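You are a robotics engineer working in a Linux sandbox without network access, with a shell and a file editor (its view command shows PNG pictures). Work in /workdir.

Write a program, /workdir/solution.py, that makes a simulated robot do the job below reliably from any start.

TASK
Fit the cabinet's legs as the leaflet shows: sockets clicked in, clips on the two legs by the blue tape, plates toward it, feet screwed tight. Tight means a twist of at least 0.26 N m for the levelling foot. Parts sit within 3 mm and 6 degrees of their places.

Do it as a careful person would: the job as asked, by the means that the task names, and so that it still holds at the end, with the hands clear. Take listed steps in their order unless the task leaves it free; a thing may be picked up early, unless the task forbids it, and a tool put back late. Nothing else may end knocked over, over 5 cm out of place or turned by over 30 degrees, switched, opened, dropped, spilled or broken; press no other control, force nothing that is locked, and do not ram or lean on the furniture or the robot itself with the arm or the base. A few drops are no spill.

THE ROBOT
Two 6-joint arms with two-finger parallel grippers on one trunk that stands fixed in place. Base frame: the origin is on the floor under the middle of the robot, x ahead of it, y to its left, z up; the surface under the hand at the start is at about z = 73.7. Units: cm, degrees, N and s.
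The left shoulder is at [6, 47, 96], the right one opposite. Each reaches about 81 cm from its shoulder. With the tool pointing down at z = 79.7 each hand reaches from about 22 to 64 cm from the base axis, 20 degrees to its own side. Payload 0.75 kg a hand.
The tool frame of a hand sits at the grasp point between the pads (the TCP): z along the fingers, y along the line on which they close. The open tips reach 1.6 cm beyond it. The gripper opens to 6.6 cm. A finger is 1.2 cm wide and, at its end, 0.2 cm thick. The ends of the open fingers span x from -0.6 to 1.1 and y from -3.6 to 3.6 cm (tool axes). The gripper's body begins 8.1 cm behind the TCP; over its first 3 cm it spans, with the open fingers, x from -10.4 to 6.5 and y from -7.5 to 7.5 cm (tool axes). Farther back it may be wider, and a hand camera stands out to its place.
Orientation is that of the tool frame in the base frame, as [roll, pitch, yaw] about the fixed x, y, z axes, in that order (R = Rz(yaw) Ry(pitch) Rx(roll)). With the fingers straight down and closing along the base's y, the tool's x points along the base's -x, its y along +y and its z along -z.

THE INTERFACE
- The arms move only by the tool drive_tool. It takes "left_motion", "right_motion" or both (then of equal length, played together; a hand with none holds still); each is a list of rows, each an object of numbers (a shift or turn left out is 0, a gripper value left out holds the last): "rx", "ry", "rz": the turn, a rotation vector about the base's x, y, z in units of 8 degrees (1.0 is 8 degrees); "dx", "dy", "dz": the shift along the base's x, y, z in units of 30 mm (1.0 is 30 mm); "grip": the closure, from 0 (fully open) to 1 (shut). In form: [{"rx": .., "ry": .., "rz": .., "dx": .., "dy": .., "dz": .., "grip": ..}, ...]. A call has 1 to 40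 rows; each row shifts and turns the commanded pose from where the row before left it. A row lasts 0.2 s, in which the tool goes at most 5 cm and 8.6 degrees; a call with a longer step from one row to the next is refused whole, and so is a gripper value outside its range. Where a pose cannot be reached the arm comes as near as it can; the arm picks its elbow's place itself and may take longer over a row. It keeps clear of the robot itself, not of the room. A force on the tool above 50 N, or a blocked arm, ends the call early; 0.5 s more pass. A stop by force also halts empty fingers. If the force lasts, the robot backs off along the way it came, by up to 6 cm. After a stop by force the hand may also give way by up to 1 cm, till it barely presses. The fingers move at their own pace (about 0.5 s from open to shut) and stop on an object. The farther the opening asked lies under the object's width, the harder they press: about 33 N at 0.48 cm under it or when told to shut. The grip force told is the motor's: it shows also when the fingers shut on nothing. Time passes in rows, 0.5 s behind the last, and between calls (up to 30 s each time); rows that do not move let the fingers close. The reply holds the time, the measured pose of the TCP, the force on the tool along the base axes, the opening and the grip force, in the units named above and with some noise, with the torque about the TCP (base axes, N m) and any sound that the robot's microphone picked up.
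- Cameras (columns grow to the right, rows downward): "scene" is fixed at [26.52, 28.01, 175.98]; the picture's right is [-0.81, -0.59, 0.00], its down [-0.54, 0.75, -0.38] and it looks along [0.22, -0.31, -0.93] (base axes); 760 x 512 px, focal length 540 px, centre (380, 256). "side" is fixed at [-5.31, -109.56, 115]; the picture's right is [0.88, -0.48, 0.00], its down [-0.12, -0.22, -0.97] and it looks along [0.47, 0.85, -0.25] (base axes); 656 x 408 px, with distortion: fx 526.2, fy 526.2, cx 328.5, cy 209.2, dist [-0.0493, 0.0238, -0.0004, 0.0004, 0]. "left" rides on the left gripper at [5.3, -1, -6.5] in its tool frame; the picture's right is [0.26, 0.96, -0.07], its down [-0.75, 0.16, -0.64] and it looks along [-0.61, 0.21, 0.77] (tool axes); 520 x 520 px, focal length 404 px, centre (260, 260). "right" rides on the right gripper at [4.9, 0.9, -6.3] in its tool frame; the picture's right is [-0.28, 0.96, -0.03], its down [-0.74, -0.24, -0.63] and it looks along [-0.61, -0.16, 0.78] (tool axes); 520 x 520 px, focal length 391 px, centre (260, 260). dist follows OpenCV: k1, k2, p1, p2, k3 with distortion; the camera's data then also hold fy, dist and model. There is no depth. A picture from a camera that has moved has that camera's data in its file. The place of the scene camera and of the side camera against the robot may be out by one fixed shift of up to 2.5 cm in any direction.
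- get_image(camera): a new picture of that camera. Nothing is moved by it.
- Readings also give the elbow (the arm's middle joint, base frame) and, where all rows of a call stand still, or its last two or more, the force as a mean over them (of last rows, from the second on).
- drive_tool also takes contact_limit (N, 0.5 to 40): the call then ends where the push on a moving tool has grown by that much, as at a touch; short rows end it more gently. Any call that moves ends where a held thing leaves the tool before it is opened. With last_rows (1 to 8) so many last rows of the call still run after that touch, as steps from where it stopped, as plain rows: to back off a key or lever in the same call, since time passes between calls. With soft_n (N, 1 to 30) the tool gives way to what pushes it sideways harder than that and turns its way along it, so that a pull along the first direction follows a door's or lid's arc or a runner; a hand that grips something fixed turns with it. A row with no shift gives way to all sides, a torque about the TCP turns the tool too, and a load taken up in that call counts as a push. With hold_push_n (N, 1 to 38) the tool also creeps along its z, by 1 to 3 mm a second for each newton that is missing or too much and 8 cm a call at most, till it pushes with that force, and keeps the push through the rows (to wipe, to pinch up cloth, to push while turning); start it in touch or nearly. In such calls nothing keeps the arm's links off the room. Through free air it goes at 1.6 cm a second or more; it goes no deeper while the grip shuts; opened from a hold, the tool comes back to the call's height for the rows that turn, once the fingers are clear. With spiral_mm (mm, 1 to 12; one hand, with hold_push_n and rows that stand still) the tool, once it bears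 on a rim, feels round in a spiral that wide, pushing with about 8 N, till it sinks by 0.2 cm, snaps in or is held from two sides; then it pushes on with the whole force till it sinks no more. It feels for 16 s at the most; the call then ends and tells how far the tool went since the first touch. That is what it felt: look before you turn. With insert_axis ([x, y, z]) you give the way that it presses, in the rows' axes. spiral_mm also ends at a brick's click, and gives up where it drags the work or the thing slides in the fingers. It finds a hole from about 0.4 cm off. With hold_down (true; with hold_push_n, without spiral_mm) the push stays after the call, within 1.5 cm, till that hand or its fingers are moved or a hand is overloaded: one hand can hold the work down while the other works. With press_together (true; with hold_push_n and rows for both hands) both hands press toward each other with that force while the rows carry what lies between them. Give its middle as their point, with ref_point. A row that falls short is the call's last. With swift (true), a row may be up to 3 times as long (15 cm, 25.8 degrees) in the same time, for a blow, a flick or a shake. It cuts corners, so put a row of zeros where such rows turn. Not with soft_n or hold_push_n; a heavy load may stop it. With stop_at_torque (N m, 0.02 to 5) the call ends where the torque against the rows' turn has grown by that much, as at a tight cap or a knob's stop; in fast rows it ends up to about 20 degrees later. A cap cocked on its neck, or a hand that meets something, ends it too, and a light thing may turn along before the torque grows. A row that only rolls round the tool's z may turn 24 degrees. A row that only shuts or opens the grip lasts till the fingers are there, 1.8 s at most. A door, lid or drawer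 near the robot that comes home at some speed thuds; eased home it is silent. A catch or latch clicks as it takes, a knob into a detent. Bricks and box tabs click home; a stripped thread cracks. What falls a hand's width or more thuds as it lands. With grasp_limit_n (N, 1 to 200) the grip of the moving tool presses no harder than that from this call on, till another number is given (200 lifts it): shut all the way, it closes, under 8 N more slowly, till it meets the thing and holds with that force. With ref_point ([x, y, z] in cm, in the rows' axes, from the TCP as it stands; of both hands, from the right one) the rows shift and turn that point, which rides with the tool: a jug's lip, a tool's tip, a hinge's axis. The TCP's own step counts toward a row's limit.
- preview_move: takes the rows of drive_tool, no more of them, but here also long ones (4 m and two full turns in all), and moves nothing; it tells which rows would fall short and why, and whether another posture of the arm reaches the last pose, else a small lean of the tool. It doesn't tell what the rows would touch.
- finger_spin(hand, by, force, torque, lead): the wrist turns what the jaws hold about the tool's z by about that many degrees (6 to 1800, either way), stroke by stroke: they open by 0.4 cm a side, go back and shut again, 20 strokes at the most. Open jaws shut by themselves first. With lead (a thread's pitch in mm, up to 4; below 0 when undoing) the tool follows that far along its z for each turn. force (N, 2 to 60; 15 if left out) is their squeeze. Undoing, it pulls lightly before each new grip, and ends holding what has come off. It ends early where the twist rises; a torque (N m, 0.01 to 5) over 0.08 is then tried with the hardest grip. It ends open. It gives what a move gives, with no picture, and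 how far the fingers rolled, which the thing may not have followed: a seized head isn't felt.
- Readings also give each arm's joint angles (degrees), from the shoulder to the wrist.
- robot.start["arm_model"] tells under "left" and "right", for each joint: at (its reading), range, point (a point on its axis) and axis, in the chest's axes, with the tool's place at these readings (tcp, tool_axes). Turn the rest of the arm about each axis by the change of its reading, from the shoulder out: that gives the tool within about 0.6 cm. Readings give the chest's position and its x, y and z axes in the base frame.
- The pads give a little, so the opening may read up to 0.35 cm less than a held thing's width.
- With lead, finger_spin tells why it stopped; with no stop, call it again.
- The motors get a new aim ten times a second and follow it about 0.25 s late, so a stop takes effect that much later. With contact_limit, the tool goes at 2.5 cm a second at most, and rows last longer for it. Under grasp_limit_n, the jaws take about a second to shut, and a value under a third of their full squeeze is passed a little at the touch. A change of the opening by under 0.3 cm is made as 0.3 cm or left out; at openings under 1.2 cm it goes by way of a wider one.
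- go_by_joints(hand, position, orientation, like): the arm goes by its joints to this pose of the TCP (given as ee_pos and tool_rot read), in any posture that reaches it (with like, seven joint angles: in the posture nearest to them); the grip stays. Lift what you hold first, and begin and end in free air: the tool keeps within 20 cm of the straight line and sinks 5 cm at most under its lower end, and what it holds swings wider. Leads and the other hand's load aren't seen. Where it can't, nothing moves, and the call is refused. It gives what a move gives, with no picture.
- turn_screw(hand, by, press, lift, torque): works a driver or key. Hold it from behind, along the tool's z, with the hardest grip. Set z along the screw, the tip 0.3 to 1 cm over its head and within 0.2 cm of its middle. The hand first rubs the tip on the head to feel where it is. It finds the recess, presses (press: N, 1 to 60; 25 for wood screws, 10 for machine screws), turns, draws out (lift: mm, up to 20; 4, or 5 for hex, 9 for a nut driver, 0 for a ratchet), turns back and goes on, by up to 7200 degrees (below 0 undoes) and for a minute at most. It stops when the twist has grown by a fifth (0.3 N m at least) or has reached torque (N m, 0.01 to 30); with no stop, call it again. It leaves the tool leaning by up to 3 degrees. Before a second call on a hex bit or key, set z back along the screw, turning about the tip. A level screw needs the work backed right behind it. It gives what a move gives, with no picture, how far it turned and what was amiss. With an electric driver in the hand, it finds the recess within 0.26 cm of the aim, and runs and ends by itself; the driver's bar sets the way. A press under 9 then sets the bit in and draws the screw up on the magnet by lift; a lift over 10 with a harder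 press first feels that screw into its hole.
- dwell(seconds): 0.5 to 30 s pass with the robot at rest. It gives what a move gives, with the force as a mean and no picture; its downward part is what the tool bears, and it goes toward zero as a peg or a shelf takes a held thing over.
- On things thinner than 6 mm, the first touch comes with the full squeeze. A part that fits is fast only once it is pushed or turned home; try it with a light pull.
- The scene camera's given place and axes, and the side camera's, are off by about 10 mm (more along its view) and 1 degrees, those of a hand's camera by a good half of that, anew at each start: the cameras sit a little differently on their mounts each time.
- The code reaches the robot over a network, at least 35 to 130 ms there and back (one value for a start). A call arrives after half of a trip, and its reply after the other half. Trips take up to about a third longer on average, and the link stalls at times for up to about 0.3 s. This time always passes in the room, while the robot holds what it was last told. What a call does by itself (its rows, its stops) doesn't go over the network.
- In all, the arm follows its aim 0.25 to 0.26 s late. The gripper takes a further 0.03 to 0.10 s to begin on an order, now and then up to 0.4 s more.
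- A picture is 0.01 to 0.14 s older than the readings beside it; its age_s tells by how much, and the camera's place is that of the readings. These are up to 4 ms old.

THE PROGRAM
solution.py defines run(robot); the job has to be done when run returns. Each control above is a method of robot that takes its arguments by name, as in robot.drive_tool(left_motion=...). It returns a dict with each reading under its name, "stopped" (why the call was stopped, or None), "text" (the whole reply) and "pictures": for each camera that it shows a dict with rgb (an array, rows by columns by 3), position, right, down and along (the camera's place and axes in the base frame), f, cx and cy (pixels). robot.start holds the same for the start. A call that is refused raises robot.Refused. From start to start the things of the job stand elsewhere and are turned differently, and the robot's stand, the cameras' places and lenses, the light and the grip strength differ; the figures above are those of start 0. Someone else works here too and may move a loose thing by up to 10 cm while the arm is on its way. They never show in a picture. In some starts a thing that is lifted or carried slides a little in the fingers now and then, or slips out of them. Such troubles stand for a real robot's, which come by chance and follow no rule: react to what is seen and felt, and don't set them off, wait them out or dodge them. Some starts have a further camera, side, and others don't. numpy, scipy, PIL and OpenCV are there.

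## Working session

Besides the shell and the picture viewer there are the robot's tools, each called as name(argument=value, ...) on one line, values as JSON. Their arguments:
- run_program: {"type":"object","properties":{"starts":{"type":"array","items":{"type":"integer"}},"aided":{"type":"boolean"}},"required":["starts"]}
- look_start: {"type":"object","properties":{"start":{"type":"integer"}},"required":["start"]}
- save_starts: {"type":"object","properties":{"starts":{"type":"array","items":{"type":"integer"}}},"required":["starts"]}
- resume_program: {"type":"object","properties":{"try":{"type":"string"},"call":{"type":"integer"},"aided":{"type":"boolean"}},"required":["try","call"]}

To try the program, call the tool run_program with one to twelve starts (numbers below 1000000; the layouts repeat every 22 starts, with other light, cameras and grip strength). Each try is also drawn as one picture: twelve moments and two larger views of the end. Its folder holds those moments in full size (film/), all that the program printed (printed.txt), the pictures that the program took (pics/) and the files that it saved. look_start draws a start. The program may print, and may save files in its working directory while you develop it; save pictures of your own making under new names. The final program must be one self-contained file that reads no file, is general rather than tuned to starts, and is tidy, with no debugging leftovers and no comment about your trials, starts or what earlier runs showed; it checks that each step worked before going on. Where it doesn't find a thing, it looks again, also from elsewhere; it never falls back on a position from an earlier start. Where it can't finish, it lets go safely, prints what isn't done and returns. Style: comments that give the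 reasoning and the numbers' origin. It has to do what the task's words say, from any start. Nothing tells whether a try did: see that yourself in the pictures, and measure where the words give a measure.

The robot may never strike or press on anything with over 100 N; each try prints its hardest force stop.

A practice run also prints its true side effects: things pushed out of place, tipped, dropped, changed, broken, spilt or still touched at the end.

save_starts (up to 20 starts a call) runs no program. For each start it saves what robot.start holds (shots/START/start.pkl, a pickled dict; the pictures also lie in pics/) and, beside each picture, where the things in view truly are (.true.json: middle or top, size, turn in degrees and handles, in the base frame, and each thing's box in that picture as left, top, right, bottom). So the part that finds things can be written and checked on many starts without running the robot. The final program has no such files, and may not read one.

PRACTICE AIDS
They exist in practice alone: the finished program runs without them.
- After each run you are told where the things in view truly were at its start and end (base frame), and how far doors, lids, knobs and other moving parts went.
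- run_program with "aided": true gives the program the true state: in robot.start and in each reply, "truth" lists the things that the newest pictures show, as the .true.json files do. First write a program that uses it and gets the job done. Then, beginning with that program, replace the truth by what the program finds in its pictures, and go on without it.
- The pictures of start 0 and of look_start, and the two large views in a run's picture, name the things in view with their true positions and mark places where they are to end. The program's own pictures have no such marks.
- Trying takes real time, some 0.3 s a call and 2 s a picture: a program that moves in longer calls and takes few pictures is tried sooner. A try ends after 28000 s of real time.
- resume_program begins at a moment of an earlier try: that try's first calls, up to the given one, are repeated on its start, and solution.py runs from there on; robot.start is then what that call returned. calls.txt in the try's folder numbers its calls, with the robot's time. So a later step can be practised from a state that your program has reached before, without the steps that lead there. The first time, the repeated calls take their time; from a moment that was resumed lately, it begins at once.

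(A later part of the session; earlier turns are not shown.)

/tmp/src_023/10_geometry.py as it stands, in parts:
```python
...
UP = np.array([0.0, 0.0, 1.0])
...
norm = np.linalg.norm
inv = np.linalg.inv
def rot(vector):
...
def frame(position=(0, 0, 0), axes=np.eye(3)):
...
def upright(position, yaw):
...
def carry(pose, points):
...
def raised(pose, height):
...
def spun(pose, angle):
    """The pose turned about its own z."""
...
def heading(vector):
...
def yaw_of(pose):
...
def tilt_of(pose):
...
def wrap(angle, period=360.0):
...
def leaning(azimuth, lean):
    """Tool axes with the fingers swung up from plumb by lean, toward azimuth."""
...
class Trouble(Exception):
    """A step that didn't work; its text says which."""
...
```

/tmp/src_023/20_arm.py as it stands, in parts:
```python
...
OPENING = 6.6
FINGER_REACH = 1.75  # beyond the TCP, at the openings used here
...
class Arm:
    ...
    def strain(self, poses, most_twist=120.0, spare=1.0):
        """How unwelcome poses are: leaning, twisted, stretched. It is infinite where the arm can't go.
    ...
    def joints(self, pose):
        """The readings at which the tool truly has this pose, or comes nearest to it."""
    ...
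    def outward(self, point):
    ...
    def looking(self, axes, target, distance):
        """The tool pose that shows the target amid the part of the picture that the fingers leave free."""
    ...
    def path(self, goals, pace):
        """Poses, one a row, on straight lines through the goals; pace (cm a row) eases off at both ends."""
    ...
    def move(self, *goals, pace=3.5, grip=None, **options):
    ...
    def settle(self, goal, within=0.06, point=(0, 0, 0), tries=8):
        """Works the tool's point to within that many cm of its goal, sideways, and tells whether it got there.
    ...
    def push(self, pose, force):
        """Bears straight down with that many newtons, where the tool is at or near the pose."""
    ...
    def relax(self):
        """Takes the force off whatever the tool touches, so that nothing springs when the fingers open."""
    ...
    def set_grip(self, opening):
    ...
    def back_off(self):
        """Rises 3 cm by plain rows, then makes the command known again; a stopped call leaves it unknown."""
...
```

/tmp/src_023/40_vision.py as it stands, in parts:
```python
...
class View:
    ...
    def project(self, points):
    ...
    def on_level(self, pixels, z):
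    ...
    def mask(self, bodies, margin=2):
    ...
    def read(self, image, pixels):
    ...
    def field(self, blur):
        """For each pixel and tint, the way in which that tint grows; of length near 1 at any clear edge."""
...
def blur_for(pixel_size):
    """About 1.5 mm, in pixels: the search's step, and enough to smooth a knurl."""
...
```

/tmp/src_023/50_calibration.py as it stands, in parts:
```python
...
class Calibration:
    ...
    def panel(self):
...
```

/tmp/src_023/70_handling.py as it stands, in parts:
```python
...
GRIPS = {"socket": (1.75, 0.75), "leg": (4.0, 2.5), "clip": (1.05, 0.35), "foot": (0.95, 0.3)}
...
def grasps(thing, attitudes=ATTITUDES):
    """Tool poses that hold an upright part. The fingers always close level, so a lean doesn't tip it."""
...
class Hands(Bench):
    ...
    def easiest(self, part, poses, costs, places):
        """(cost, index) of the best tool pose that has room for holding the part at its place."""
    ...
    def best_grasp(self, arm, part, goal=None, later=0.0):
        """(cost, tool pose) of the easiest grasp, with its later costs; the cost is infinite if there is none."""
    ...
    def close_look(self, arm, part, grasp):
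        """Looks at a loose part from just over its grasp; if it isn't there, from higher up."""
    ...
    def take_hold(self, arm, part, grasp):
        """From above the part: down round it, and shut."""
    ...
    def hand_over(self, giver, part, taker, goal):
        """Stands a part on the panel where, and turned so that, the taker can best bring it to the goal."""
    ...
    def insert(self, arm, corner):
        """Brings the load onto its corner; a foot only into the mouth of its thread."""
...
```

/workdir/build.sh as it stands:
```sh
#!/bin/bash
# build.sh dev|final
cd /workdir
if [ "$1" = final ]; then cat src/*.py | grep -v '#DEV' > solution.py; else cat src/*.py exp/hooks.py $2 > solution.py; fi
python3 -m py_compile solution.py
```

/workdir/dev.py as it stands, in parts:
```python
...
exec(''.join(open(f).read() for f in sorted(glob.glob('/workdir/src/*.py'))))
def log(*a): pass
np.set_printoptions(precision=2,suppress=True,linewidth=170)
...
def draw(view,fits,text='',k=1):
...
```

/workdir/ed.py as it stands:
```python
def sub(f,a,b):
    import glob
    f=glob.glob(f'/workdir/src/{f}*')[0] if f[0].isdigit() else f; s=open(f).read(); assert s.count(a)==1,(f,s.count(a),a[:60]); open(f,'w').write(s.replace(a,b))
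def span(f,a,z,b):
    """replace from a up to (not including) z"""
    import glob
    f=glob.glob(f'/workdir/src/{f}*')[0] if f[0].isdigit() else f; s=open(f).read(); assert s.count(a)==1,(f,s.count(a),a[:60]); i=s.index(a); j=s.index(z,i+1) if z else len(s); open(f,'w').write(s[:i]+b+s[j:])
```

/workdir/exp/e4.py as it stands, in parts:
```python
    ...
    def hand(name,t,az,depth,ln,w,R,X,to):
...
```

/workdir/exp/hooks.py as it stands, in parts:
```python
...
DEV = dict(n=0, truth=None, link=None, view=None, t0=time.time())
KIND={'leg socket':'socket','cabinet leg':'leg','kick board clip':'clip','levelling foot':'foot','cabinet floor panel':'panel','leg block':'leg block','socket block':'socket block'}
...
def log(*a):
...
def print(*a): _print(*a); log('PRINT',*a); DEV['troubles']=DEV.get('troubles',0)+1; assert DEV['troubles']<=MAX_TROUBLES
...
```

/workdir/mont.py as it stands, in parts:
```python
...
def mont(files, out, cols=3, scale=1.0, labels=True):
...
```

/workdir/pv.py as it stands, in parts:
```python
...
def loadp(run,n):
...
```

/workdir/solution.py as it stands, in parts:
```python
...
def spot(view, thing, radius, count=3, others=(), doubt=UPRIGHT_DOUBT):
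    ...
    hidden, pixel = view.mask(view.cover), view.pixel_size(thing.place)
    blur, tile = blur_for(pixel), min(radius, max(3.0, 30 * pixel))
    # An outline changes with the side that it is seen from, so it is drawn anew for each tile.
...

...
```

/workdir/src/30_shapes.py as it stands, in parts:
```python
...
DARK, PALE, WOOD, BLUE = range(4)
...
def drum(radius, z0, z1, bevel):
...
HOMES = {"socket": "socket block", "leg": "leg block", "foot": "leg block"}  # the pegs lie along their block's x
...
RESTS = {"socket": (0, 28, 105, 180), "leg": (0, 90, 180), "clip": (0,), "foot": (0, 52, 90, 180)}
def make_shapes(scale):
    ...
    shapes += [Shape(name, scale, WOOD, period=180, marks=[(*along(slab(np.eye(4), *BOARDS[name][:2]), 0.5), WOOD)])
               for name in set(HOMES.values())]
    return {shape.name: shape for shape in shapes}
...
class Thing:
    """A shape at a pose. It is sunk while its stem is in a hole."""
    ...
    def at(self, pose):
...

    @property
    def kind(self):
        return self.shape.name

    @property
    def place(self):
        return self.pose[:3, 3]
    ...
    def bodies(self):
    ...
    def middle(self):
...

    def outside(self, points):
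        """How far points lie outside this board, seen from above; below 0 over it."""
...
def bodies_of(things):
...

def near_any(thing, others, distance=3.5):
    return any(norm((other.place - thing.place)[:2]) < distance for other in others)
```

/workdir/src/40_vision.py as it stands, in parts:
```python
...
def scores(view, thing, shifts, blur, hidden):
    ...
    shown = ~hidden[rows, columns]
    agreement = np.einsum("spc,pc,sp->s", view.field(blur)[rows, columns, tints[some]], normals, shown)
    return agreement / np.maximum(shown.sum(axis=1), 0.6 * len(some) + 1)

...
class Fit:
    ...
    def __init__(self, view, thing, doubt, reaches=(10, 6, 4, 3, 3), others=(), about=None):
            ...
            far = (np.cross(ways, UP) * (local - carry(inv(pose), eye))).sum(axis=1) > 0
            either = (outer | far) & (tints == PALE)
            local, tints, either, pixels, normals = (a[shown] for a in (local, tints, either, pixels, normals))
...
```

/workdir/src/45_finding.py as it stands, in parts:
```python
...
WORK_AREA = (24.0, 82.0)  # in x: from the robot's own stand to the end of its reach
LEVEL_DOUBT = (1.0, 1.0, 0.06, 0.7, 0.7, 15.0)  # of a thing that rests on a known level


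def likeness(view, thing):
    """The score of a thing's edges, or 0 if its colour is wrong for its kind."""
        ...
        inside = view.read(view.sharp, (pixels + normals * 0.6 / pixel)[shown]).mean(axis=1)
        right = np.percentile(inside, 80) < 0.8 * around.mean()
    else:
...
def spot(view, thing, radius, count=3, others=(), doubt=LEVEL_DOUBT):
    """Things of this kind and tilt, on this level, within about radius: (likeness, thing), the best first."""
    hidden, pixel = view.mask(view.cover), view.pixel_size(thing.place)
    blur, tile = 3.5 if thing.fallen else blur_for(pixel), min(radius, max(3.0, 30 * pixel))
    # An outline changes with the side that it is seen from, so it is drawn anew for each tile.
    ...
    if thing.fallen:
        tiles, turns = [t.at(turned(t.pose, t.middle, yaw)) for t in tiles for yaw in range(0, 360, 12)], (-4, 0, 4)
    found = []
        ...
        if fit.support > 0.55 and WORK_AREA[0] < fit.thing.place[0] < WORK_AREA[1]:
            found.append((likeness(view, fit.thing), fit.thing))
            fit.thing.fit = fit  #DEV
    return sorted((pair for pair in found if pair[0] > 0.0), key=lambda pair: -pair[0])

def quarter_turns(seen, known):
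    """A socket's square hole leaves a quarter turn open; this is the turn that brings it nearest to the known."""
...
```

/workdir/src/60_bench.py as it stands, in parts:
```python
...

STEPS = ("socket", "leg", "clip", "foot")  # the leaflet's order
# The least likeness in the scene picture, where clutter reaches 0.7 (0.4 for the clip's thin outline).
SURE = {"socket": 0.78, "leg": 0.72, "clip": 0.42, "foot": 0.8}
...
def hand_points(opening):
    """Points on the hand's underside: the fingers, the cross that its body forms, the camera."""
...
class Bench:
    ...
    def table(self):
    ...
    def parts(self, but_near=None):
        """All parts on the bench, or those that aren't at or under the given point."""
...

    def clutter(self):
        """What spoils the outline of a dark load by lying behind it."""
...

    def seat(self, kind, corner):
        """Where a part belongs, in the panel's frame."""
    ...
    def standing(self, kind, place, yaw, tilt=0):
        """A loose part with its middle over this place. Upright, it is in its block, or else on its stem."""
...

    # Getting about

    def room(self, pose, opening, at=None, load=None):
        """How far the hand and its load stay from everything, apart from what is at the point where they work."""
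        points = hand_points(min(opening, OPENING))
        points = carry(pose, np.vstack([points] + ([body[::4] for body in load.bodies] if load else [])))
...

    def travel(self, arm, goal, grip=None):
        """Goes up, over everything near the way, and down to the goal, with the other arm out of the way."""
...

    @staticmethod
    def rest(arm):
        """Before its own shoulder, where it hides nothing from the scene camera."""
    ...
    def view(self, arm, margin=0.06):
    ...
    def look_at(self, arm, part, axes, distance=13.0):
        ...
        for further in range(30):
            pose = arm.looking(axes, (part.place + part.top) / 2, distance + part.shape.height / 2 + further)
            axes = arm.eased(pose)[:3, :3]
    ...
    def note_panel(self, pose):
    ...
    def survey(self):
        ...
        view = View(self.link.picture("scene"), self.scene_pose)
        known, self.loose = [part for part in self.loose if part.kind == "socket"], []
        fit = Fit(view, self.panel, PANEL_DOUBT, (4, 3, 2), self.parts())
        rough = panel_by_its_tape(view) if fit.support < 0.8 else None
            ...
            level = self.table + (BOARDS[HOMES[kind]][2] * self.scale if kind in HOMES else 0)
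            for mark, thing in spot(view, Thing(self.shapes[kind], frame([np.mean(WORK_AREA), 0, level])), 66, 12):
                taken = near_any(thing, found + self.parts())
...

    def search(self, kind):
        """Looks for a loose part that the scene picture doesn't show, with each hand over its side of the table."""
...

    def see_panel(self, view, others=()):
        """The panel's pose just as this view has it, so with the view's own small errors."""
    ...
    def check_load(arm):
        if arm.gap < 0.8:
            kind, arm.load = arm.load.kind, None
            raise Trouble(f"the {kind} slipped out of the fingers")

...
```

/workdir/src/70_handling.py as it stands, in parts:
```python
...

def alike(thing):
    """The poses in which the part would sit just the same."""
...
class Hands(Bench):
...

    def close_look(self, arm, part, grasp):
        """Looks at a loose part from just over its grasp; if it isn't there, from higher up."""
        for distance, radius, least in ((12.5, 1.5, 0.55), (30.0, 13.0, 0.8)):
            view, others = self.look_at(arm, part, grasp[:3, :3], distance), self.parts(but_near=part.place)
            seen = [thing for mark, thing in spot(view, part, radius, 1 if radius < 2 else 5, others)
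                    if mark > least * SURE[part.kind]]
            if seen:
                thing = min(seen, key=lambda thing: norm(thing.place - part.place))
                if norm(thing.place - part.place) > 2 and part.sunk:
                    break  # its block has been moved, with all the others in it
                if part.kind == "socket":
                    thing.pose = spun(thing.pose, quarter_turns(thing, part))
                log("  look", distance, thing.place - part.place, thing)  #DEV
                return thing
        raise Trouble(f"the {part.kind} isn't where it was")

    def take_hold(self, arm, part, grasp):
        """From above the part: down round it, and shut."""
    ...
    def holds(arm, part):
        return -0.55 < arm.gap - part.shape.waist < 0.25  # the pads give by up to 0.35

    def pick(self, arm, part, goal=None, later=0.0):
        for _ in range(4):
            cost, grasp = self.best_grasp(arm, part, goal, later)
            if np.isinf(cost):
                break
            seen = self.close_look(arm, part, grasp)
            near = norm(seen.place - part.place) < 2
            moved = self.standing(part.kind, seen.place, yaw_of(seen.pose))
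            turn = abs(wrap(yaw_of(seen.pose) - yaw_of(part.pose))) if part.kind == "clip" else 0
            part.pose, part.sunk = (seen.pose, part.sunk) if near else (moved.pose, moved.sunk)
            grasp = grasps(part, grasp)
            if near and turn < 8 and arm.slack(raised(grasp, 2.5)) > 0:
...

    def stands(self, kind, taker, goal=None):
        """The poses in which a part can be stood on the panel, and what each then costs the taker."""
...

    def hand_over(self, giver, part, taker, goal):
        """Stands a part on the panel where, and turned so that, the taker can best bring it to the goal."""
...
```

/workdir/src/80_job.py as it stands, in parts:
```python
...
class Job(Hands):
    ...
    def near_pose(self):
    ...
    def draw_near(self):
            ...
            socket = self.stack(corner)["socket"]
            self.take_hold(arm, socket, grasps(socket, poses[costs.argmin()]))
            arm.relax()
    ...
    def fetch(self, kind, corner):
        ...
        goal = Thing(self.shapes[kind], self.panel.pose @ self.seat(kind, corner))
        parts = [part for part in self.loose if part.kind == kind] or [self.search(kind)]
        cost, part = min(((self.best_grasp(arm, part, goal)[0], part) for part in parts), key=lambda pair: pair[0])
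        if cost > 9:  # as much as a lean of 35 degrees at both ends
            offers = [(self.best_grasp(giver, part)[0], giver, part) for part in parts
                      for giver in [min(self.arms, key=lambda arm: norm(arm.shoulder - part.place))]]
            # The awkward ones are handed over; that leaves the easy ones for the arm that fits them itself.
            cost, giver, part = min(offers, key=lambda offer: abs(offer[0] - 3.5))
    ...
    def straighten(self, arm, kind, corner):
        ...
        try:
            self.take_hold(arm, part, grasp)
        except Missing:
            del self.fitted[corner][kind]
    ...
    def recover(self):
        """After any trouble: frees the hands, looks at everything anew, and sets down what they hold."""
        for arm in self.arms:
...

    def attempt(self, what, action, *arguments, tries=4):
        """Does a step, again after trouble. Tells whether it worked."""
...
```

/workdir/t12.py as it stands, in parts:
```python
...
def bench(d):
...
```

```bash
cd /workdir && python3 - <<'EOF'
from ed import *
# finding
sub('45','''        right = np.percentile(inside, 80) < 0.8 * around.mean()''','''        right = np.percentile(inside, 30 if thing.fallen else 80) < 0.8 * around.mean()  # lying, it has a sheen''')
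sub('45','''within about radius: (likeness, thing), the best first."""''','''within about radius: (likeness, fit), the best first."""''')
sub('45','''            found.append((likeness(view, fit.thing), fit.thing))
            fit.thing.fit = fit  #DEV
''','''            found.append((likeness(view, fit.thing), fit))
''')
sub('30','''def near_any(thing, others, distance=3.5):
    return any(norm((other.place - thing.place)[:2]) < distance for other in others)''','''def near_any(thing, others, distance=3.5):
    return any(norm((other.middle - thing.middle)[:2]) < distance for other in others)''')
# bench
sub('60','''STEPS = ("socket", "leg", "clip", "foot")  # the leaflet's order
''','''KIT = {"socket": 4, "leg": 4, "clip": 2, "foot": 4}
''')
span('60','''        points = hand_points(min(opening, OPENING))''','''    def travel(''','''        hand = hand_points(min(opening, OPENING))
        points = carry(pose, np.vstack([hand] + ([body[::4] for body in load.bodies] if load else [])))
        body = carry(pose, hand[hand[:, 2] < -5])
        gaps = [other.clearance(points) for other in self.parts(but_near=at) if norm((other.pose - pose)[:2, 3]) < 22]
        for board in self.boards:
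            some = points if at is None or board.outside(at) > 0 else body
            gaps.append(np.maximum(board.outside(some), some[:, 2] - board.place[2]))
        return min(np.concatenate(gaps + [body[:, 2] - self.table]))

''')
sub('30','''    def outside(self, points):''','''    def clearance(self, points):
        """How far points stay from this part, taken as a drum."""
        x, y, z = carry(inv(self.pose), points).T
        return np.max([np.hypot(x, y) - self.shape.radius, z - self.shape.height, -z], axis=0)

    def outside(self, points):''')
sub('60','''    def clutter(self):''','''    def missing(self, kind):
        """How many parts of this kind aren't known to be on the bench or in a hand."""
        known = self.parts() + [arm.load for arm in self.arms if arm.load]
        return KIT[kind] - sum(part.kind == kind for part in known)

    def clutter(self):''')
sub('60','arm.looking(axes, (part.place + part.top) / 2, distance','arm.looking(axes, part.middle, distance')
sub('60','''        known, self.loose = [part for part in self.loose if part.kind == "socket"], []
''','''        known = [part for part in self.loose if part.kind == "socket"]
        # Those that were put on the panel are kept, as a pale one hardly shows there from so far.
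        self.loose = [part for part in self.loose if self.panel.outside(part.middle) < 0]
''')
span('60','''            for mark, thing in spot(view, Thing(self.shapes[kind], frame([np.mean''','''        for name in set(HOMES''','''            guess, most = Thing(self.shapes[kind], frame([np.mean(WORK_AREA), 0, level])), len(found) + self.missing(kind)
            for mark, fit in spot(view, guess, 66, 12) if len(found) < most else []:
                taken = near_any(fit.thing, found + self.parts())
                behind = view.read(view.mask(bodies_of(self.parts())), view.project(fit.thing.top))
                on_table = carry(inv(self.edge), fit.thing.place)[0] > -2
                if mark > SURE[kind] and on_table and not taken and not behind and len(found) < most:
                    found.append(fit.thing)
''')
span('60','''    def search(self, kind):''','''    def see_panel(''','''    def sight(self, view, guess, radius, least):
        """The loose part nearest to the guess, within radius, with at least this share of a sure likeness; or None."""
        others = [part for part in self.parts() if part is not guess]
        tilts = [] if guess.sunk and radius < 2 else RESTS[guess.kind]  # in its block it can't have fallen
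        guesses = [guess] + [self.standing(guess.kind, guess.middle, 0, tilt)
                             for tilt in tilts if abs(tilt - tilt_of(guess.pose)) > 14]
        fits = [fit for guess in guesses for mark, fit in
                spot(view, guess, radius, 1 if radius < 2 else 6, others,
                     LEVEL_DOUBT if radius < 2 and not guess.fallen else FALLEN_DOUBT)
                if mark > least * SURE[guess.kind] and not near_any(fit.thing, others, 2.5)]
        nearest = min(fits, key=lambda fit: norm(fit.thing.middle - guess.middle) - 30 * fit.closeness, default=None)
        log("  sight", *[x for fit in fits for x in (fit, fit.closeness, int(tilt_of(fit.pose)))])  #DEV
        return nearest and nearest.thing

    def search(self, kind, near=None):
        """Looks for a part that the scene picture doesn't show, with each hand over its side of the table."""
        places = [arm.shoulder + [ahead, -np.sign(arm.shoulder[1]) * inward, 0] for arm in self.arms
                  for ahead, inward in ((36, 0), (55, 0), (54, 22), (36, 22), (34, 42), (50, 42))]
        if near is not None:
            places = [near] + sorted(places, key=lambda place: norm((place - near)[:2]))
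        for place in places:
            arm, guess = self.nearer_arm(place), self.standing(kind, place, 0)
            part = self.sight(self.look_at(arm, guess, leaning(arm.outward(place), 0), 32.0), guess, 15, 0.85)
            log("  search", place, part)  #DEV
            if part:
                self.loose.append(self.settled(part))
                return self.loose[-1]
        raise Trouble(f"no loose {kind} is to be seen")

''')
sub('60','''    def seat(self, kind, corner):''','''    def nearer_arm(self, place):
        return min(self.arms, key=lambda arm: norm(arm.shoulder - place))

    def seat(self, kind, corner):''')
sub('60','''    # Getting about''','''    def settled(self, part):
        """A part that was seen from afar, where its height hardly shows, brought to rest on what is under it."""
        if not part.fallen:
            return self.standing(part.kind, part.middle, yaw_of(part.pose))
        return self.standing(part.kind, part.middle, heading(part.pose[:3, 2]) + 90, tilt_of(part.pose))

    # Getting about''')
sub('45','''  # of a thing that rests on a known level
''','''  # of a thing that rests on a known level
FALLEN_DOUBT = (1.0, 1.0, 1.5, 1.5, 1.5, 15.0)  # and of one that may be on the table or on a board
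''')
# handling
span('70','''    def close_look(''','''    def take_hold(''','''    def close_look(self, arm, part, grasp):
        """Looks at a loose part from just over its grasp; if it isn't there, from higher up."""
        for distance, radius, least in ((12.5, 1.5, 0.55), (30.0, 13.0, 0.8)):
            seen = self.sight(self.look_at(arm, part, grasp[:3, :3], distance), part, radius, least)
            if seen:
                if norm(seen.middle - part.middle) > 2 and part.sunk and seen.sunk:
                    break  # its block may have been moved, with all the others in it
                if part.kind == "socket" and not seen.fallen:
                    seen.pose = spun(seen.pose, quarter_turns(seen, part))
                log("  look", distance, seen.place - part.place, seen)  #DEV
                return seen if radius < 2 else self.settled(seen)
        self.loose.remove(part)
        raise Trouble(f"the {part.kind} isn't where it was")

''')
sub('70','''        return -0.55 < arm.gap - part.shape.waist < 0.25  # the pads give by up to 0.35''','''        width = 2 * part.shape.radius if part.fallen else part.shape.waist
        return -0.55 < arm.gap - width < 0.25  # the pads give by up to 0.35''')
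span('70','''        for _ in range(4):
            cost, grasp = self.best_grasp(arm, part, goal, later)''','''            grasp = grasps(part, grasp)''','''        for _ in range(4):
            part = self.stand_up(part)
            cost, grasp = self.best_grasp(arm, part, goal, later)
            if np.isinf(cost):
                break
            seen = self.close_look(arm, part, grasp)
            near = norm(seen.place - part.place) < 2 and not seen.fallen
            turn = abs(wrap(yaw_of(seen.pose) - yaw_of(part.pose))) if part.kind == "clip" else 0
            part.pose, part.sunk = seen.pose, seen.sunk
''')
span('70','''                self.take_hold(arm, part, grasp)
                self.loose.remove(part)''','''    @staticmethod
    def let_go''','''                pose = inv(grasp) @ part.pose
                self.take_hold(arm, part, grasp)
                pose = inv(arm.tool) @ part.pose
                pose[1, 3] -= carry(pose, UP * GRIPS[part.kind][0] * self.scale)[1]  # the fingers centre it
                self.lift(arm, part, pose)
                return
        raise Trouble(f"the {arm.side} hand can't get at the {part.kind}")

    def lift(self, arm, part, pose):
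        """Lifts the part that the fingers have shut on, and that has this pose in the tool's frame."""
        self.loose.remove(part)
        arm.load = Thing(part.shape, pose, sunk=False)
        arm.relax()
        arm.move(raised(arm.tool, 2.5), pace=0.6)
        self.check_load(arm)

''')
sub('70','''                pose = inv(grasp) @ part.pose
                self.take_hold''','''                self.take_hold''')
span('70','''    def stands(self''','''    def hand_over(''','''    def stands(self, kind, taker, goal=None, tilts=()):
        """The poses in which a part can be stood on the panel, or laid at these tilts, and their costs to the taker."""
        poses, costs = [], []
        for x, y in itertools.product((-7.5, -5, -2.5, 0, 2.5, 5, 7.5), (-10, -7, -3, 0, 3, 7)):
            place = carry(self.panel.pose, np.array([x, y, 0]) * self.scale)
            part = self.standing(kind, place, yaw_of(self.panel.pose))
            if near_any(part, self.parts(), 8):
                continue
            for turn in range(0, 360, 15):
                poses.append(spun(part.pose, turn))
                if turn < (part.shape.period or 1):
                    # Nearer the front, a part that topples may fall off the table.
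                    costs.append(self.best_grasp(taker, part.at(poses[-1]), goal)[0] + 0.5 * (y < -5))
                else:
                    costs.append(costs[-(part.shape.period or 15) // 15])
            # Laid down, it costs more than any strain; least with its top toward the hand that is to stand it up.
            for tilt, turn in itertools.product(tilts, range(-180, 180, 15)):
                poses.append(self.standing(kind, place, taker.outward(place) - 90 + turn, tilt).pose)
                costs.append(15 + tilt / 5 + abs(turn) / 30 + norm(place - taker.shoulder) / 10 + 2 * (y < -5))
        if not poses:
            raise Trouble(f"there is no place to stand the {kind}")
        return np.array(poses), np.array(costs)

    def best_stand(self, arm, load, stands):
        """(cost, tool pose) for setting this load down in the best of these poses."""
        tools = stands[0] @ inv(load.pose)
        costs = np.where(tools[:, 2, 2] < -0.6, arm.strain(frame(UP) @ tools), np.inf)  # a lean of 53 degrees at most
        cost, i = self.easiest(load, tools, costs + stands[1], stands[0][:, :3, 3])
        return cost, tools[i]

    def set_down(self, arm, stands):
        cost, tool = self.best_stand(arm, arm.load, stands)
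        if np.isinf(cost):
            raise Trouble(f"there is no place to stand the {arm.load.kind}")
        part = arm.load.at(tool @ arm.load.pose)
        if part.fallen:
            self.travel(arm, raised(tool, 3.0))
        else:  # on its narrow stem it has to be set plumb
            self.look_with_load(arm, tool, part.place - UP * part.shape.stem)
            axis = tool[:3, :3] @ arm.load.pose[:3, 2]
            axes = rot(np.degrees(np.cross(axis, UP))) @ tool[:3, :3]
            tool = frame(part.place - axes @ arm.load.place, axes)
        arm.move(raised(tool, 2.0), raised(tool, 0.4), pace=2.0)
        arm.settle(raised(tool, 0.4), 0.1, tries=3)
        arm.move(raised(tool, -0.1), pace=0.2)
        arm.push(raised(tool, -0.1), 2.0)
        log("  down", arm, tool)  #DEV
        self.loose.append(self.settled(part.at(arm.tool @ arm.load.pose)))
        self.let_go(arm)
        return self.loose[-1]

    def stand_up(self, part):
        """Stands a fallen part on the panel. The hand takes it leaning one way and sets it down leaning the other,
        which rights it by up to 100 degrees; so it may take several goes."""
        for _ in range(7):
            if not part.fallen:
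                return part
            tilts = [tilt for tilt in RESTS[part.kind] if 0 < tilt < tilt_of(part.pose) + 14]
            (poses, loads), offers = righting_grasps(part), []
            for arm in self.arms:
                stands, costs = self.stands(part.kind, arm, tilts=tilts), arm.strain(frame(UP * 2.5) @ poses)
                for i in np.flatnonzero(np.isfinite(costs)):
                    costs[i] += self.best_stand(arm, part.at(loads[i]), stands)[0]
                offers.append((*self.easiest(part, poses, costs, [part.place] * len(poses)), arm, stands))
            cost, i, arm, stands = min(offers, key=lambda offer: offer[0])
            log("  righting", part, cost, arm.side)  #DEV
            if np.isinf(cost):
                break
            seen = self.close_look(arm, part, poses[i])
            turn = np.degrees(np.cross(part.pose[:3, 2], seen.pose[:3, 2]))[2]
            grasp = upright(seen.middle, turn) @ frame(-part.middle) @ poses[i]
            as_planned = norm(seen.middle - part.middle) < 2 and seen.pose[:3, 2] @ part.pose[:3, 2] > 0.98
            part.pose, part.sunk = seen.pose, seen.sunk
            if as_planned:
                self.travel(arm, raised(grasp, 6.0))
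                self.take_hold(arm, part, grasp)
                self.lift(arm, part, loads[i])
                part = self.set_down(arm, stands)
        raise Trouble(f"the fallen {part.kind} can't be stood up")

''')
sub('70','''def alike(thing):''','''def righting_grasps(part):
    """Tool poses that hold a fallen part by its widest round, closing along the line that it is tilted about;
    and with each, the part's pose in the tool's frame."""
    bearing = part.bodies[0].mean(axis=0)
    height = bearing[2] - np.vstack(part.bodies)[:, 2].min() - 0.35  # the fingertips stay off what it lies on
    spins, tools, loads = range(0, 360, 30 if tilt_of(part.pose) > 165 else 360), [], []
    for spin, side, lean in itertools.product(spins, (-90, 90), range(-48, 49, 4)):
        pose = spun(part.pose, heading(part.pose[2]) - 90 + spin)
        axes = leaning(yaw_of(pose) + side, lean)
        beyond = min((height - 0.6 * norm(axes[:2, 2])) / -axes[2, 2], 0.8)
        tools.append(frame(bearing + axes[:, 2] * (beyond - FINGER_REACH), axes))
        loads.append(inv(tools[-1]) @ pose)
    return np.array(tools), loads


def alike(thing):''')
sub('60','''        if arm.gap < 0.8:
            kind, arm.load = arm.load.kind, None
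            raise Trouble(f"the {kind} slipped out of the fingers")''','''        if arm.empty:
            raise Trouble(f"the {arm.load.kind} slipped out of the fingers")''')
sub('20','''    @property
    def twist(self):''','''    @property
    def empty(self):
        return self.gap < 0.8

    @property
    def twist(self):''')
span('80','''        """After any trouble: frees''','''    def attempt(''','''        """After any trouble: frees the hands, looks at everything anew, sets down what they hold,
        and stands up what they have lost."""
        lost = []
        for arm in self.arms:
            if arm.command is not None:
                arm.relax()
            if not arm.load:
                arm.set_grip(OPENING)
            arm.back_off()
            if arm.load and arm.empty:
                lost.append((arm.load.kind, arm.tool[:3, 3]))
                arm.load = None
        if self.panel:
            self.survey()
        for arm in self.arms:
            if arm.load:
                self.set_down(arm, self.stands(arm.load.kind, arm, tilts=RESTS[arm.load.kind][1:]))
        for kind, place in lost:
            if self.missing(kind) > 0:
                self.stand_up(self.search(kind, place))

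''')
sub('80','''        parts = [part for part in self.loose if part.kind == kind] or [self.search(kind)]
''','''        parts = [self.stand_up(part) for part in [p for p in self.loose if p.kind == kind] or [self.search(kind)]]
''')
sub('80','''            offers = [(self.best_grasp(giver, part)[0], giver, part) for part in parts
                      for giver in [min(self.arms, key=lambda arm: norm(arm.shoulder - part.place))]]
''','''            givers = [self.nearer_arm(part.place) for part in parts]
            offers = [(self.best_grasp(giver, part)[0], giver, part) for giver, part in zip(givers, parts)]
''')
EOF
grep -n "STEPS\|UPRIGHT_DOUBT" src/*.py exp/hooks.py; sed -i 's/^def log(\*a): pass/def log(*a): pass\nSTEPS=tuple(KIT)/' dev.py; ./build.sh dev && echo ok
cat > t17.py <<'EOF'
"""sight on saved pictures: RUN:n:kind:radius"""
from t12 import *
def L2(*a): print('     ',*['%.2f'%x.support if isinstance(x,Fit) else '%.2f'%x if isinstance(x,float) else '%s|'%x for x in a[1:]])
dev.log=L2
def tryall(run,n,kind,radius):
    d=loadp(run,n); b,arm=bench(d); v=mkview(d); g=min([p for p in b.loose if p.kind==kind],key=lambda p:norm(v.project(p.middle)-[260,130]))
    T=min([t for t in d['truth'] if KIND.get(t['name'])==kind],key=lambda t:norm(t['centre']-g.middle)); t0=time.time()
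    t=b.sight(v,g,radius,.55 if radius<2 else .85)
    print(run[-6:],n,kind,'true',T['tilt'],t and '%.0f d%.1f'%(tilt_of(t.pose),norm(carry(t.pose,UP*(t.shape.height-t.shape.stem)/2)-T['centre'])),'%.0fs'%(time.time()-t0))
if __name__=='__main__':
    for a in sys.argv[1:]:
        run,n,kind,r=a.split(':'); tryall(run,n,kind,float(r))
EOF
A=024_start129; B=024_start127; C=024_start131
python3 t17.py $A:29:leg:13 $A:30:leg:1.5 $B:25:socket:13 $B:26:socket:1.5 $B:41:socket:13 $B:42:socket:1.5 $C:45:leg:13 $C:46:leg:1.5 $C:49:foot:13 $C:50:foot:1.5 $C:33:foot:13 $C:34:foot:1.5 $C:25:socket:13 $C:26:socket:1.5 $C:29:leg:13 $C:30:leg:1.5
```

```text
ok
     
art129 29 leg true 90 None 2s
     
art129 30 leg true 90 None 0s
      0.90 0.84 104| 0.62 0.48 179|
art127 25 socket true 105 105 d0.5 4s
      0.84 0.76 105|
art127 26 socket true 105 105 d0.4 0s
      0.63 0.46 29| 0.61 0.50 105| 1.00 0.95 179|
art127 41 socket true 180 180 d0.4 4s
      0.57 0.43 29| 0.94 0.89 179|
art127 42 socket true 180 180 d0.3 0s
      0.90 0.81 90|
art131 45 leg true 90 90 d1.1 2s
      0.88 0.77 88|
art131 46 leg true 90 89 d0.5 0s
      0.76 0.53 0| 0.99 0.76 51| 0.84 0.62 179|
art131 49 foot true 52 52 d0.3 3s
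      0.60 0.44 0| 0.97 0.76 51|
art131 50 foot true 52 52 d0.3 0s
      0.97 0.76 0| 0.85 0.60 49| 0.78 0.54 179|
art131 33 foot true 0 0 d0.2 3s
      0.91 0.76 0|
art131 34 foot true 0 0 d0.1 0s
      0.95 0.94 0| 0.64 0.48 27| 0.66 0.48 105| 0.67 0.44 179|
art131 25 socket true 0 0 d0.2 4s
      0.99 0.96 0|
art131 26 socket true 0 0 d0.2 0s
      1.00 0.92 0| 0.79 0.66 179| 0.71 0.66 179|
art131 29 leg true 0 0 d0.7 2s
      0.98 0.87 0| 0.70 0.61 179|
art131 30 leg true 0 0 d0.4 0s
```

```bash
cd /workdir && cat > /tmp/a.py <<'EOF'
import sys; sys.path.insert(0,'/workdir')
from t17 import *
ims=[]
for n in (29,30):
    d=loadp('024_start129',n); b,arm=bench(d); v=mkview(d); 
    print([(p.place,v.project(p.middle)) for p in b.loose if p.kind=='leg'])
    g=b.loose[-1]; t=b.standing('leg',g.middle,0,90)
    r=spot(v,t,1.5,1,[],FALLEN_DOUBT); print(t.place,[(m,f.support) for m,f in r])
    print(b.sight(v,g,13 if n==29 else 1.5,.85))
EOF
python3 /tmp/a.py
```

```text
[(array([ 40.28, -24.86,  76.23]), array([144.23,  57.25])), (array([ 64.53, -18.77,  76.23]), array([143.24, 296.62])), (array([ 56.46, -20.81,  76.23]), array([143.34, 238.05])), (array([ 42.6 , -14.2 ,  75.84]), array([259.09, 141.16]))]
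[ 42.6  -10.42  75.63] []
     
None
[(array([ 40.28, -24.86,  76.23]), array([-17.9 , -67.03])), (array([ 64.53, -18.77,  76.23]), array([ 70.53, 389.25])), (array([ 56.46, -20.81,  76.23]), array([ 54.53, 308.02])), (array([ 42.6 , -14.2 ,  75.84]), array([258.61, 138.7 ]))]
[ 42.6  -10.42  75.63] []
     
None
```

```bash
cd /workdir && cat > /tmp/a.py <<'EOF'
import sys; sys.path.insert(0,'/workdir')
from t17 import *
ims=[]
F=dev.Fit
class F2(F):
    def __init__(s,view,*a,**k):
        F.__init__(s,view,*a,**k); print(s.support,s.closeness,s.thing.middle,likeness(view,s.thing)); ims.append(draw(view,[s]))
dev.Fit=F2
for n in (29,30):
    d=loadp('024_start129',n); b,arm=bench(d); v=mkview(d); 
    g=b.loose[-1]; t=b.standing('leg',g.middle,0,90)
    r=spot(v,t,1.5,1,[],FALLEN_DOUBT)
mont(ims,'v/a.png',2,1)
EOF
python3 /tmp/a.py
```

```text
0.49230769230769234 0.3367045612414113 [ 42.47 -15.51  75.69] 0.18393184812422042
0.7678571428571429 0.7051821181409996 [ 42.79 -14.07  74.68] 0.0
```

View /workdir/v/a.png

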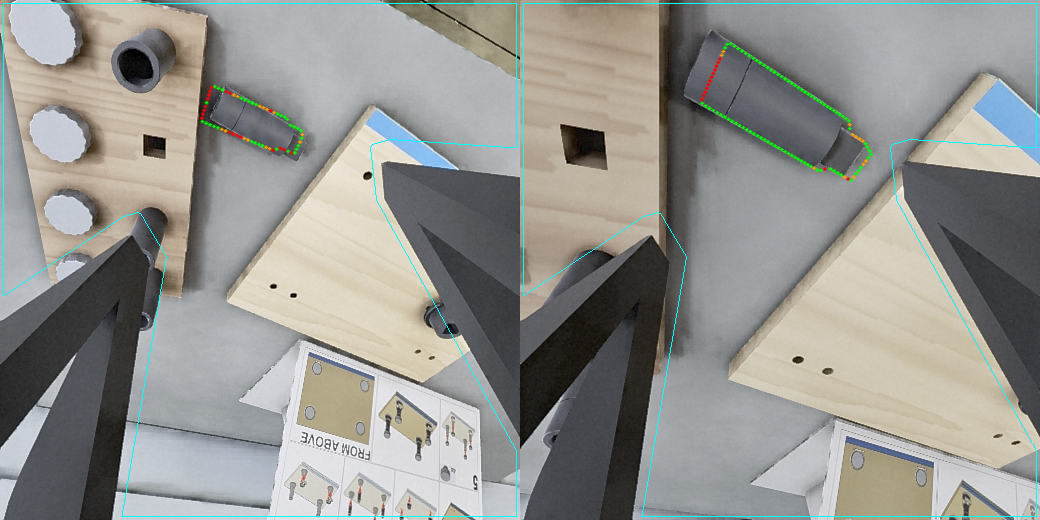

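```bash
cd /workdir && python3 - <<'EOF'
from ed import *
sub('40','''    agreement = np.einsum("spc,pc,sp->s", view.field(blur)[rows, columns, tints[some]], normals, shown)
    return agreement / np.maximum''','''    agreement = np.einsum("spc,pc,sp->sp", view.field(blur)[rows, columns, tints[some]], normals, shown)
    if thing.fallen:  # with its sheen, it may be paler than its own shadow
        agreement = np.maximum(agreement, -0.7 * agreement)
    return agreement.sum(axis=1) / np.maximum''')
sub('40','''            either = (outer | far) & (tints == PALE)''','''            either = (outer | far) & (tints == PALE) | thing.fallen''')
sub('45','''        right = np.percentile(inside, 30 if thing.fallen else 80) < 0.8 * around.mean()  # lying, it has a sheen''','''        right = np.median(inside) < 0.8 * np.median(view.rgb[~hidden]) if thing.fallen else np.percentile(inside, 80) < 0.8 * around.mean()''')
sub('45','''    blur, tile = 3.5 if thing.fallen else blur_for(pixel), min(''','''    blur, tile = blur_for(pixel), min(''')
sub('45','''for yaw in range(0, 360, 12)], (-4, 0, 4)''','''for yaw in range(0, 360, 6)], [0]''')
EOF
A=024_start129; B=024_start127; C=024_start131
python3 t17.py $A:29:leg:13 $A:30:leg:1.5 $B:25:socket:13 $B:26:socket:1.5 $B:41:socket:13 $B:42:socket:1.5 $C:45:leg:13 $C:46:leg:1.5 $C:49:foot:13 $C:50:foot:1.5 $C:33:foot:13 $C:34:foot:1.5 $C:25:socket:13 $C:26:socket:1.5 $C:29:leg:13 $C:30:leg:1.5; python3 /tmp/a.py
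```

```text
     
art129 29 leg true 90 None 11s
      0.86 0.76 90|
art129 30 leg true 90 91 d0.3 0s
      0.56 0.42 28| 0.90 0.84 105| 0.63 0.41 179|
art127 25 socket true 105 105 d0.5 13s
      0.83 0.76 105|
art127 26 socket true 105 105 d0.4 1s
      0.61 0.44 29| 0.64 0.51 105| 1.00 0.95 179|
art127 41 socket true 180 180 d0.4 14s
      0.96 0.91 179|
art127 42 socket true 180 180 d0.3 1s
      0.93 0.85 90| 0.72 0.56 89| 0.70 0.47 90|
art131 45 leg true 90 90 d1.1 11s
      0.91 0.77 88|
art131 46 leg true 90 89 d0.5 0s
      0.76 0.53 0| 0.98 0.76 51| 0.77 0.57 179|
art131 49 foot true 52 52 d0.3 10s
      0.60 0.44 0| 0.97 0.76 51|
art131 50 foot true 52 52 d0.3 0s
      0.97 0.76 0| 0.85 0.60 49| 0.68 0.50 179|
art131 33 foot true 0 0 d0.2 10s
      0.91 0.76 0|
art131 34 foot true 0 0 d0.1 0s
      0.95 0.94 0| 0.76 0.55 27| 0.71 0.52 105| 0.61 0.45 179|
art131 25 socket true 0 0 d0.2 15s
      0.99 0.96 0| 0.56 0.44 106|
art131 26 socket true 0 0 d0.2 1s
      1.00 0.92 0| 0.76 0.54 89| 0.67 0.59 178| 0.75 0.67 178|
art131 29 leg true 0 0 d0.7 12s
      0.98 0.87 0| 0.71 0.59 177|
art131 30 leg true 0 0 d0.4 0s
0.7575757575757576 0.6928946358193109 [ 42.77 -14.63  74.84] 0.5302090325247345
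0.8571428571428571 0.758145087738501 [ 42.51 -14.94  75.33] 0.5530333890499217
```

```bash
cd /workdir && python3 - <<'EOF'
from ed import *
sub('60','''if mark > least * SURE[guess.kind] and not near_any''','''if mark + fit.closeness > least * SURE[guess.kind] + 0.55 and not near_any''')
EOF
cat > /tmp/a.py <<'EOF'
import sys; sys.path.insert(0,'/workdir')
from t17 import *
from multiprocessing import Pool
dev.log=lambda *a:0
sp=dev.spot; R=[]
def spot2(*a):
    r=sp(*a); R.extend(r); return r
dev.spot=spot2
def one(a):
    run,n=a; d=loadp(run,n); b,arm=bench(d); v=mkview(d); place=v.on_level(np.array([[260.,150]]),b.table)[0]; o=[]
    for kind in KIT:
        R.clear(); t=b.sight(v,b.standing(kind,place,0),15,.85)
        if t:
            m,f=[(m,f) for m,f in R if f.thing is t][0]; T=min(d['truth'],key=lambda x:norm(x['centre']-t.middle))
            o.append('%s t%.0f m%.2f c%.2f/%d px%s %s %.0f'%(kind,tilt_of(t.pose),m,f.closeness,f.count,v.project(t.middle).astype(int),T['name'][-6:],norm(T['centre']-t.middle)))
    return run[-3:],n,o
L=[('024_start129',n) for n in (25,29)]+[('024_start127',n) for n in (25,29,33,37,41)]+[('024_start131',n) for n in (25,29,33,37,41,45,49)]+[('023_start130',n) for n in (81,82,83)]
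cv2.setNumThreads(1)
with Pool(3) as p:
    for r in p.imap(one,L): print(*r)
EOF
nproc; OMP_NUM_THREADS=1 python3 /tmp/a.py
```

```text
2
129 25 []
129 29 []
127 25 []
127 29 []
127 33 []
127 37 []
127 41 ['leg t89 m0.76 c0.53/41 px[163 253] et leg 3']
131 25 []
131 29 ['leg t90 m0.70 c0.55/50 px[263 191] et leg 5']
131 33 []
131 37 ['leg t90 m0.50 c0.72/46 px[38 34] g foot 9']
131 41 ['leg t90 m0.55 c0.83/65 px[482 116] d clip 22']
131 45 []
131 49 []
130 81 []
130 82 []
130 83 []
```

```bash
cd /workdir && python3 - <<'EOF'
from ed import *
span('60','''    def sight(self''','''    def see_panel(''','''    def sight(self, view, guess, radius, least):
        """The guessed part within about radius, however it rests, if it has this share of a sure likeness; or None."""
        others, close = [part for part in self.parts() if part is not guess], radius < 2
        tilts = [] if close and guess.sunk else RESTS[guess.kind]  # in its block it can't have fallen
        guesses = [guess] + [self.standing(guess.kind, guess.middle, 0, tilt)
                             for tilt in tilts if abs(tilt - tilt_of(guess.pose)) > 14]
        doubt = LEVEL_DOUBT if close and not guess.fallen else FALLEN_DOUBT
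        fits = [fit for thing in guesses for mark, fit in spot(view, thing, radius, 1 if close else 8, others, doubt)
                if mark + fit.closeness > least * SURE[guess.kind] + 0.55
                and (close or self.unknown(view, fit.thing, others))]
        best = min(fits, key=lambda fit: norm(fit.thing.middle - guess.middle) - 60 * fit.closeness, default=None)
        log("  sight", *[x for fit in fits for x in (fit, fit.closeness, int(tilt_of(fit.pose)))])  #DEV
        return best and best.thing

    def unknown(self, view, thing, others):
        """Whether a thing that was spotted is on the table, and isn't one of the others."""
        behind = view.read(view.mask(bodies_of(others)), view.project(thing.middle if thing.fallen else thing.top))
        return carry(inv(self.edge), thing.place)[0] > -2 and not behind and not near_any(thing, others)

    def search(self, kind, near=None):
        """Looks for a part that the scene picture doesn't show, with each hand over its side of the table."""
        places = [arm.shoulder + [ahead, -np.sign(arm.shoulder[1]) * inward, 0] for arm in self.arms
                  for ahead, inward in ((36, 0), (55, 0), (54, 22), (36, 22), (34, 42), (50, 42))]
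        if near is not None:
            places = [near] + sorted(places, key=lambda place: norm((place - near)[:2]))
        for place in places:
            arm, part = self.nearer_arm(place), self.standing(kind, place, 0)
            for distance, radius in ((32.0, 15.0), (18.0, 1.9)):  # a second look confirms the first
                view = self.look_at(arm, part, leaning(arm.outward(part.place), 0), distance)
                part = self.sight(view, part, radius, 0.85)
                log("  search", place, part)  #DEV
                if part is None:
                    break
                part = self.settled(part)
            else:
                self.loose.append(part)
                return part
        raise Trouble(f"no loose {kind} is to be seen")

''')
span('60','''            guess, most = Thing(self.shapes[kind]''','''        for name in set(HOMES''','''            guess = Thing(self.shapes[kind], frame([np.mean(WORK_AREA), 0, level]))
            most = len(found) + self.missing(kind)
            for mark, fit in spot(view, guess, 66, 12) if len(found) < most else []:
                new = self.unknown(view, fit.thing, self.parts()) and not near_any(fit.thing, found)
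                if mark > SURE[kind] and new and len(found) < most:
                    found.append(fit.thing)
''')
EOF
cat > /tmp/b.py <<'EOF'
import sys; sys.path.insert(0,'/workdir')
from t16 import *
from t13 import layout
class Done(Exception): pass
rng=np.random.default_rng(0)
for kind,tilt in (('leg',90),('socket',28),('socket',105),('socket',180),('foot',52),('foot',180)):
  for trial in range(5):
    j=layout(int(rng.integers(22))); j.note_panel(j.near_pose())
    for k,c in PLAN[:{'socket':2,'leg':6,'foot':12}[kind]]:
        j.fitted[c][k]=Thing(j.shapes[k],j.seat(k,c)); j.loose.remove([p for p in j.loose if p.kind==k][0])
    while True:
        part=j.standing(kind,np.array([rng.uniform(34,60),rng.uniform(-25,25),0]),rng.uniform(0,360),tilt)
        if not near_any(part,j.parts(),7) and all(abs(b.outside(part.middle))>4 for b in j.boards): break
    j.loose.append(part); O=['%s %d at %s:'%(kind,tilt,part.middle[:2].round())]; t0=time.time()
    def chk(arm,T):
        q=arm.joints(T); return ('!LIM%s'%q.round() if ((q<arm.limits[:,0]+3)|(q>arm.limits[:,1]-3)).any() else '')
    j.close_look=lambda arm,p,g:p; j.travel=lambda *a:0
    def th(arm,p,g): O.append('%s pick %.0f%s'%(arm.side[0],180-tilt_of(g),chk(arm,g)+chk(arm,raised(g,10))))
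    j.take_hold=th
    def lift(arm,p,pose): j.loose.remove(p); arm.load=Thing(p.shape,pose,False)
    j.lift=lift
    def sd(arm,st):
        c,T=j.best_stand(arm,arm.load,st); p=j.settled(arm.load.at(T@arm.load.pose)); arm.load=None; j.loose.append(p); O.append('put %.0f%s ->%.0f;'%(180-tilt_of(T),chk(arm,T)+chk(arm,raised(T,10)),tilt_of(p.pose))); return p
    j.set_down=sd
    try: j.stand_up(part)
    except Trouble as e: O.append(str(e))
    print(*O,'%.0fs'%(time.time()-t0))
print(j.arms[0].limits)
EOF
python3 /tmp/b.py
```

```text
leg 90 at [53.  2.]: r pick 40 put 50 ->0; 0s
leg 90 at [35. 11.]: l pick 40 put 50 ->0; 0s
leg 90 at [42. -1.]: r pick 4 put 4 ->90; r pick 0 put 0 ->90; r pick 0 put 0 ->90; r pick 0 put 0 ->90; r pick 0 put 0 ->90; r pick 0 put 0 ->90; r pick 0 put 0 ->90; the fallen leg can't be stood up 2s
leg 90 at [42.  5.]: l pick 0 put 0 ->90; l pick 0 put 0 ->90; l pick 0 put 0 ->90; l pick 0 put 0 ->90; l pick 0 put 0 ->90; l pick 0 put 0 ->90; l pick 0 put 0 ->90; the fallen leg can't be stood up 2s
leg 90 at [37.  6.]: l pick 40 put 50 ->0; 0s
socket 28 at [45.  6.]: l pick 0 put 28 ->0; 0s
socket 28 at [46. 13.]: l pick 0 put 28 ->0; 1s
socket 28 at [53. 11.]: l pick 16 put 44 ->0; 1s
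socket 28 at [40. 15.]: l pick 12 put 16 ->0; 1s
socket 28 at [41.  2.]: l pick 12 put 16 ->0; 0s
socket 105 at [35. 12.]: l pick 24 put 53 ->28; l pick 28 put 0 ->0; 1s
socket 105 at [43. -3.]: r pick 48 put 29 ->28; r pick 16 put 12 ->0; 1s
socket 105 at [49.  3.]: l pick 48 put 29 ->28; l pick 20 put 8 ->0; 1s
socket 105 at [ 49. -11.]: r pick 0 put 0 ->105; l pick 28 put 49 ->28; l pick 12 put 16 ->0; 2s
socket 105 at [48.  5.]: r pick 44 put 33 ->28; r pick 20 put 8 ->0; 1s
socket 180 at [38. -5.]: l pick 44 put 31 ->105; r pick 44 put 33 ->28; r pick 8 put 20 ->0; 2s
socket 180 at [ 59. -19.]: r pick 48 put 27 ->105; r pick 28 put 49!LIM[26. 68. 45. 46. 87. 63.] ->28; r pick 28 put 0 ->0; 2s
socket 180 at [ 42. -12.]: l pick 40 put 35 ->105; l pick 44 put 33 ->28; l pick 0 put 28 ->0; 2s
socket 180 at [47. 12.]: l pick 40 put 35 ->105; l pick 48!LIM[  45.   26.  134.  180.   28. -180.]!LIM[  45.    7.  133.  180.    8. -180.] put 29 ->28; l pick 20 put 8 ->0; 2s
socket 180 at [42. 11.]: l pick 44 put 31 ->105; l pick 0 put 0 ->105; l pick 24 put 53 ->28; l pick 4 put 24 ->0; 3s
foot 52 at [39. 15.]: the fallen foot can't be stood up 0s
foot 52 at [ 60. -16.]: r pick 36 put 16 ->0; 0s
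foot 52 at [60. 14.]: l pick 44!LIM[ 19.  69.  42.  48.  66. -96.] put 8 ->0; 0s
foot 52 at [43. -4.]: l pick 44 put 8 ->0; 0s
foot 52 at [36. -5.]: the fallen foot can't be stood up 0s
foot 180 at [46. -4.]: r pick 44 put 46 ->90; r pick 24 put 24 ->90; r pick 8 put 30 ->52; r pick 8 put 8 ->52; r pick 8 put 44 ->0; 3s
foot 180 at [35. 11.]: l pick 40 put 50 ->90; l pick 8 put 30 ->52; l pick 8 put 44 ->0; 4s
foot 180 at [60. -7.]: r pick 48 put 42 ->90; r pick 44 put 46 ->0; 2s
foot 180 at [37. 11.]: r pick 44 put 46 ->90; r pick 40 put 50 ->0; 2s
foot 180 at [55.  3.]: l pick 44 put 46 ->90; l pick 0 put 38 ->52; l pick 0 put 52 ->0; 2s
[[-175.  175.]
 [-104.   70.]
 [   2.  178.]
 [-175.  175.]
 [-105.  126.]
 [-175.  175.]]
```

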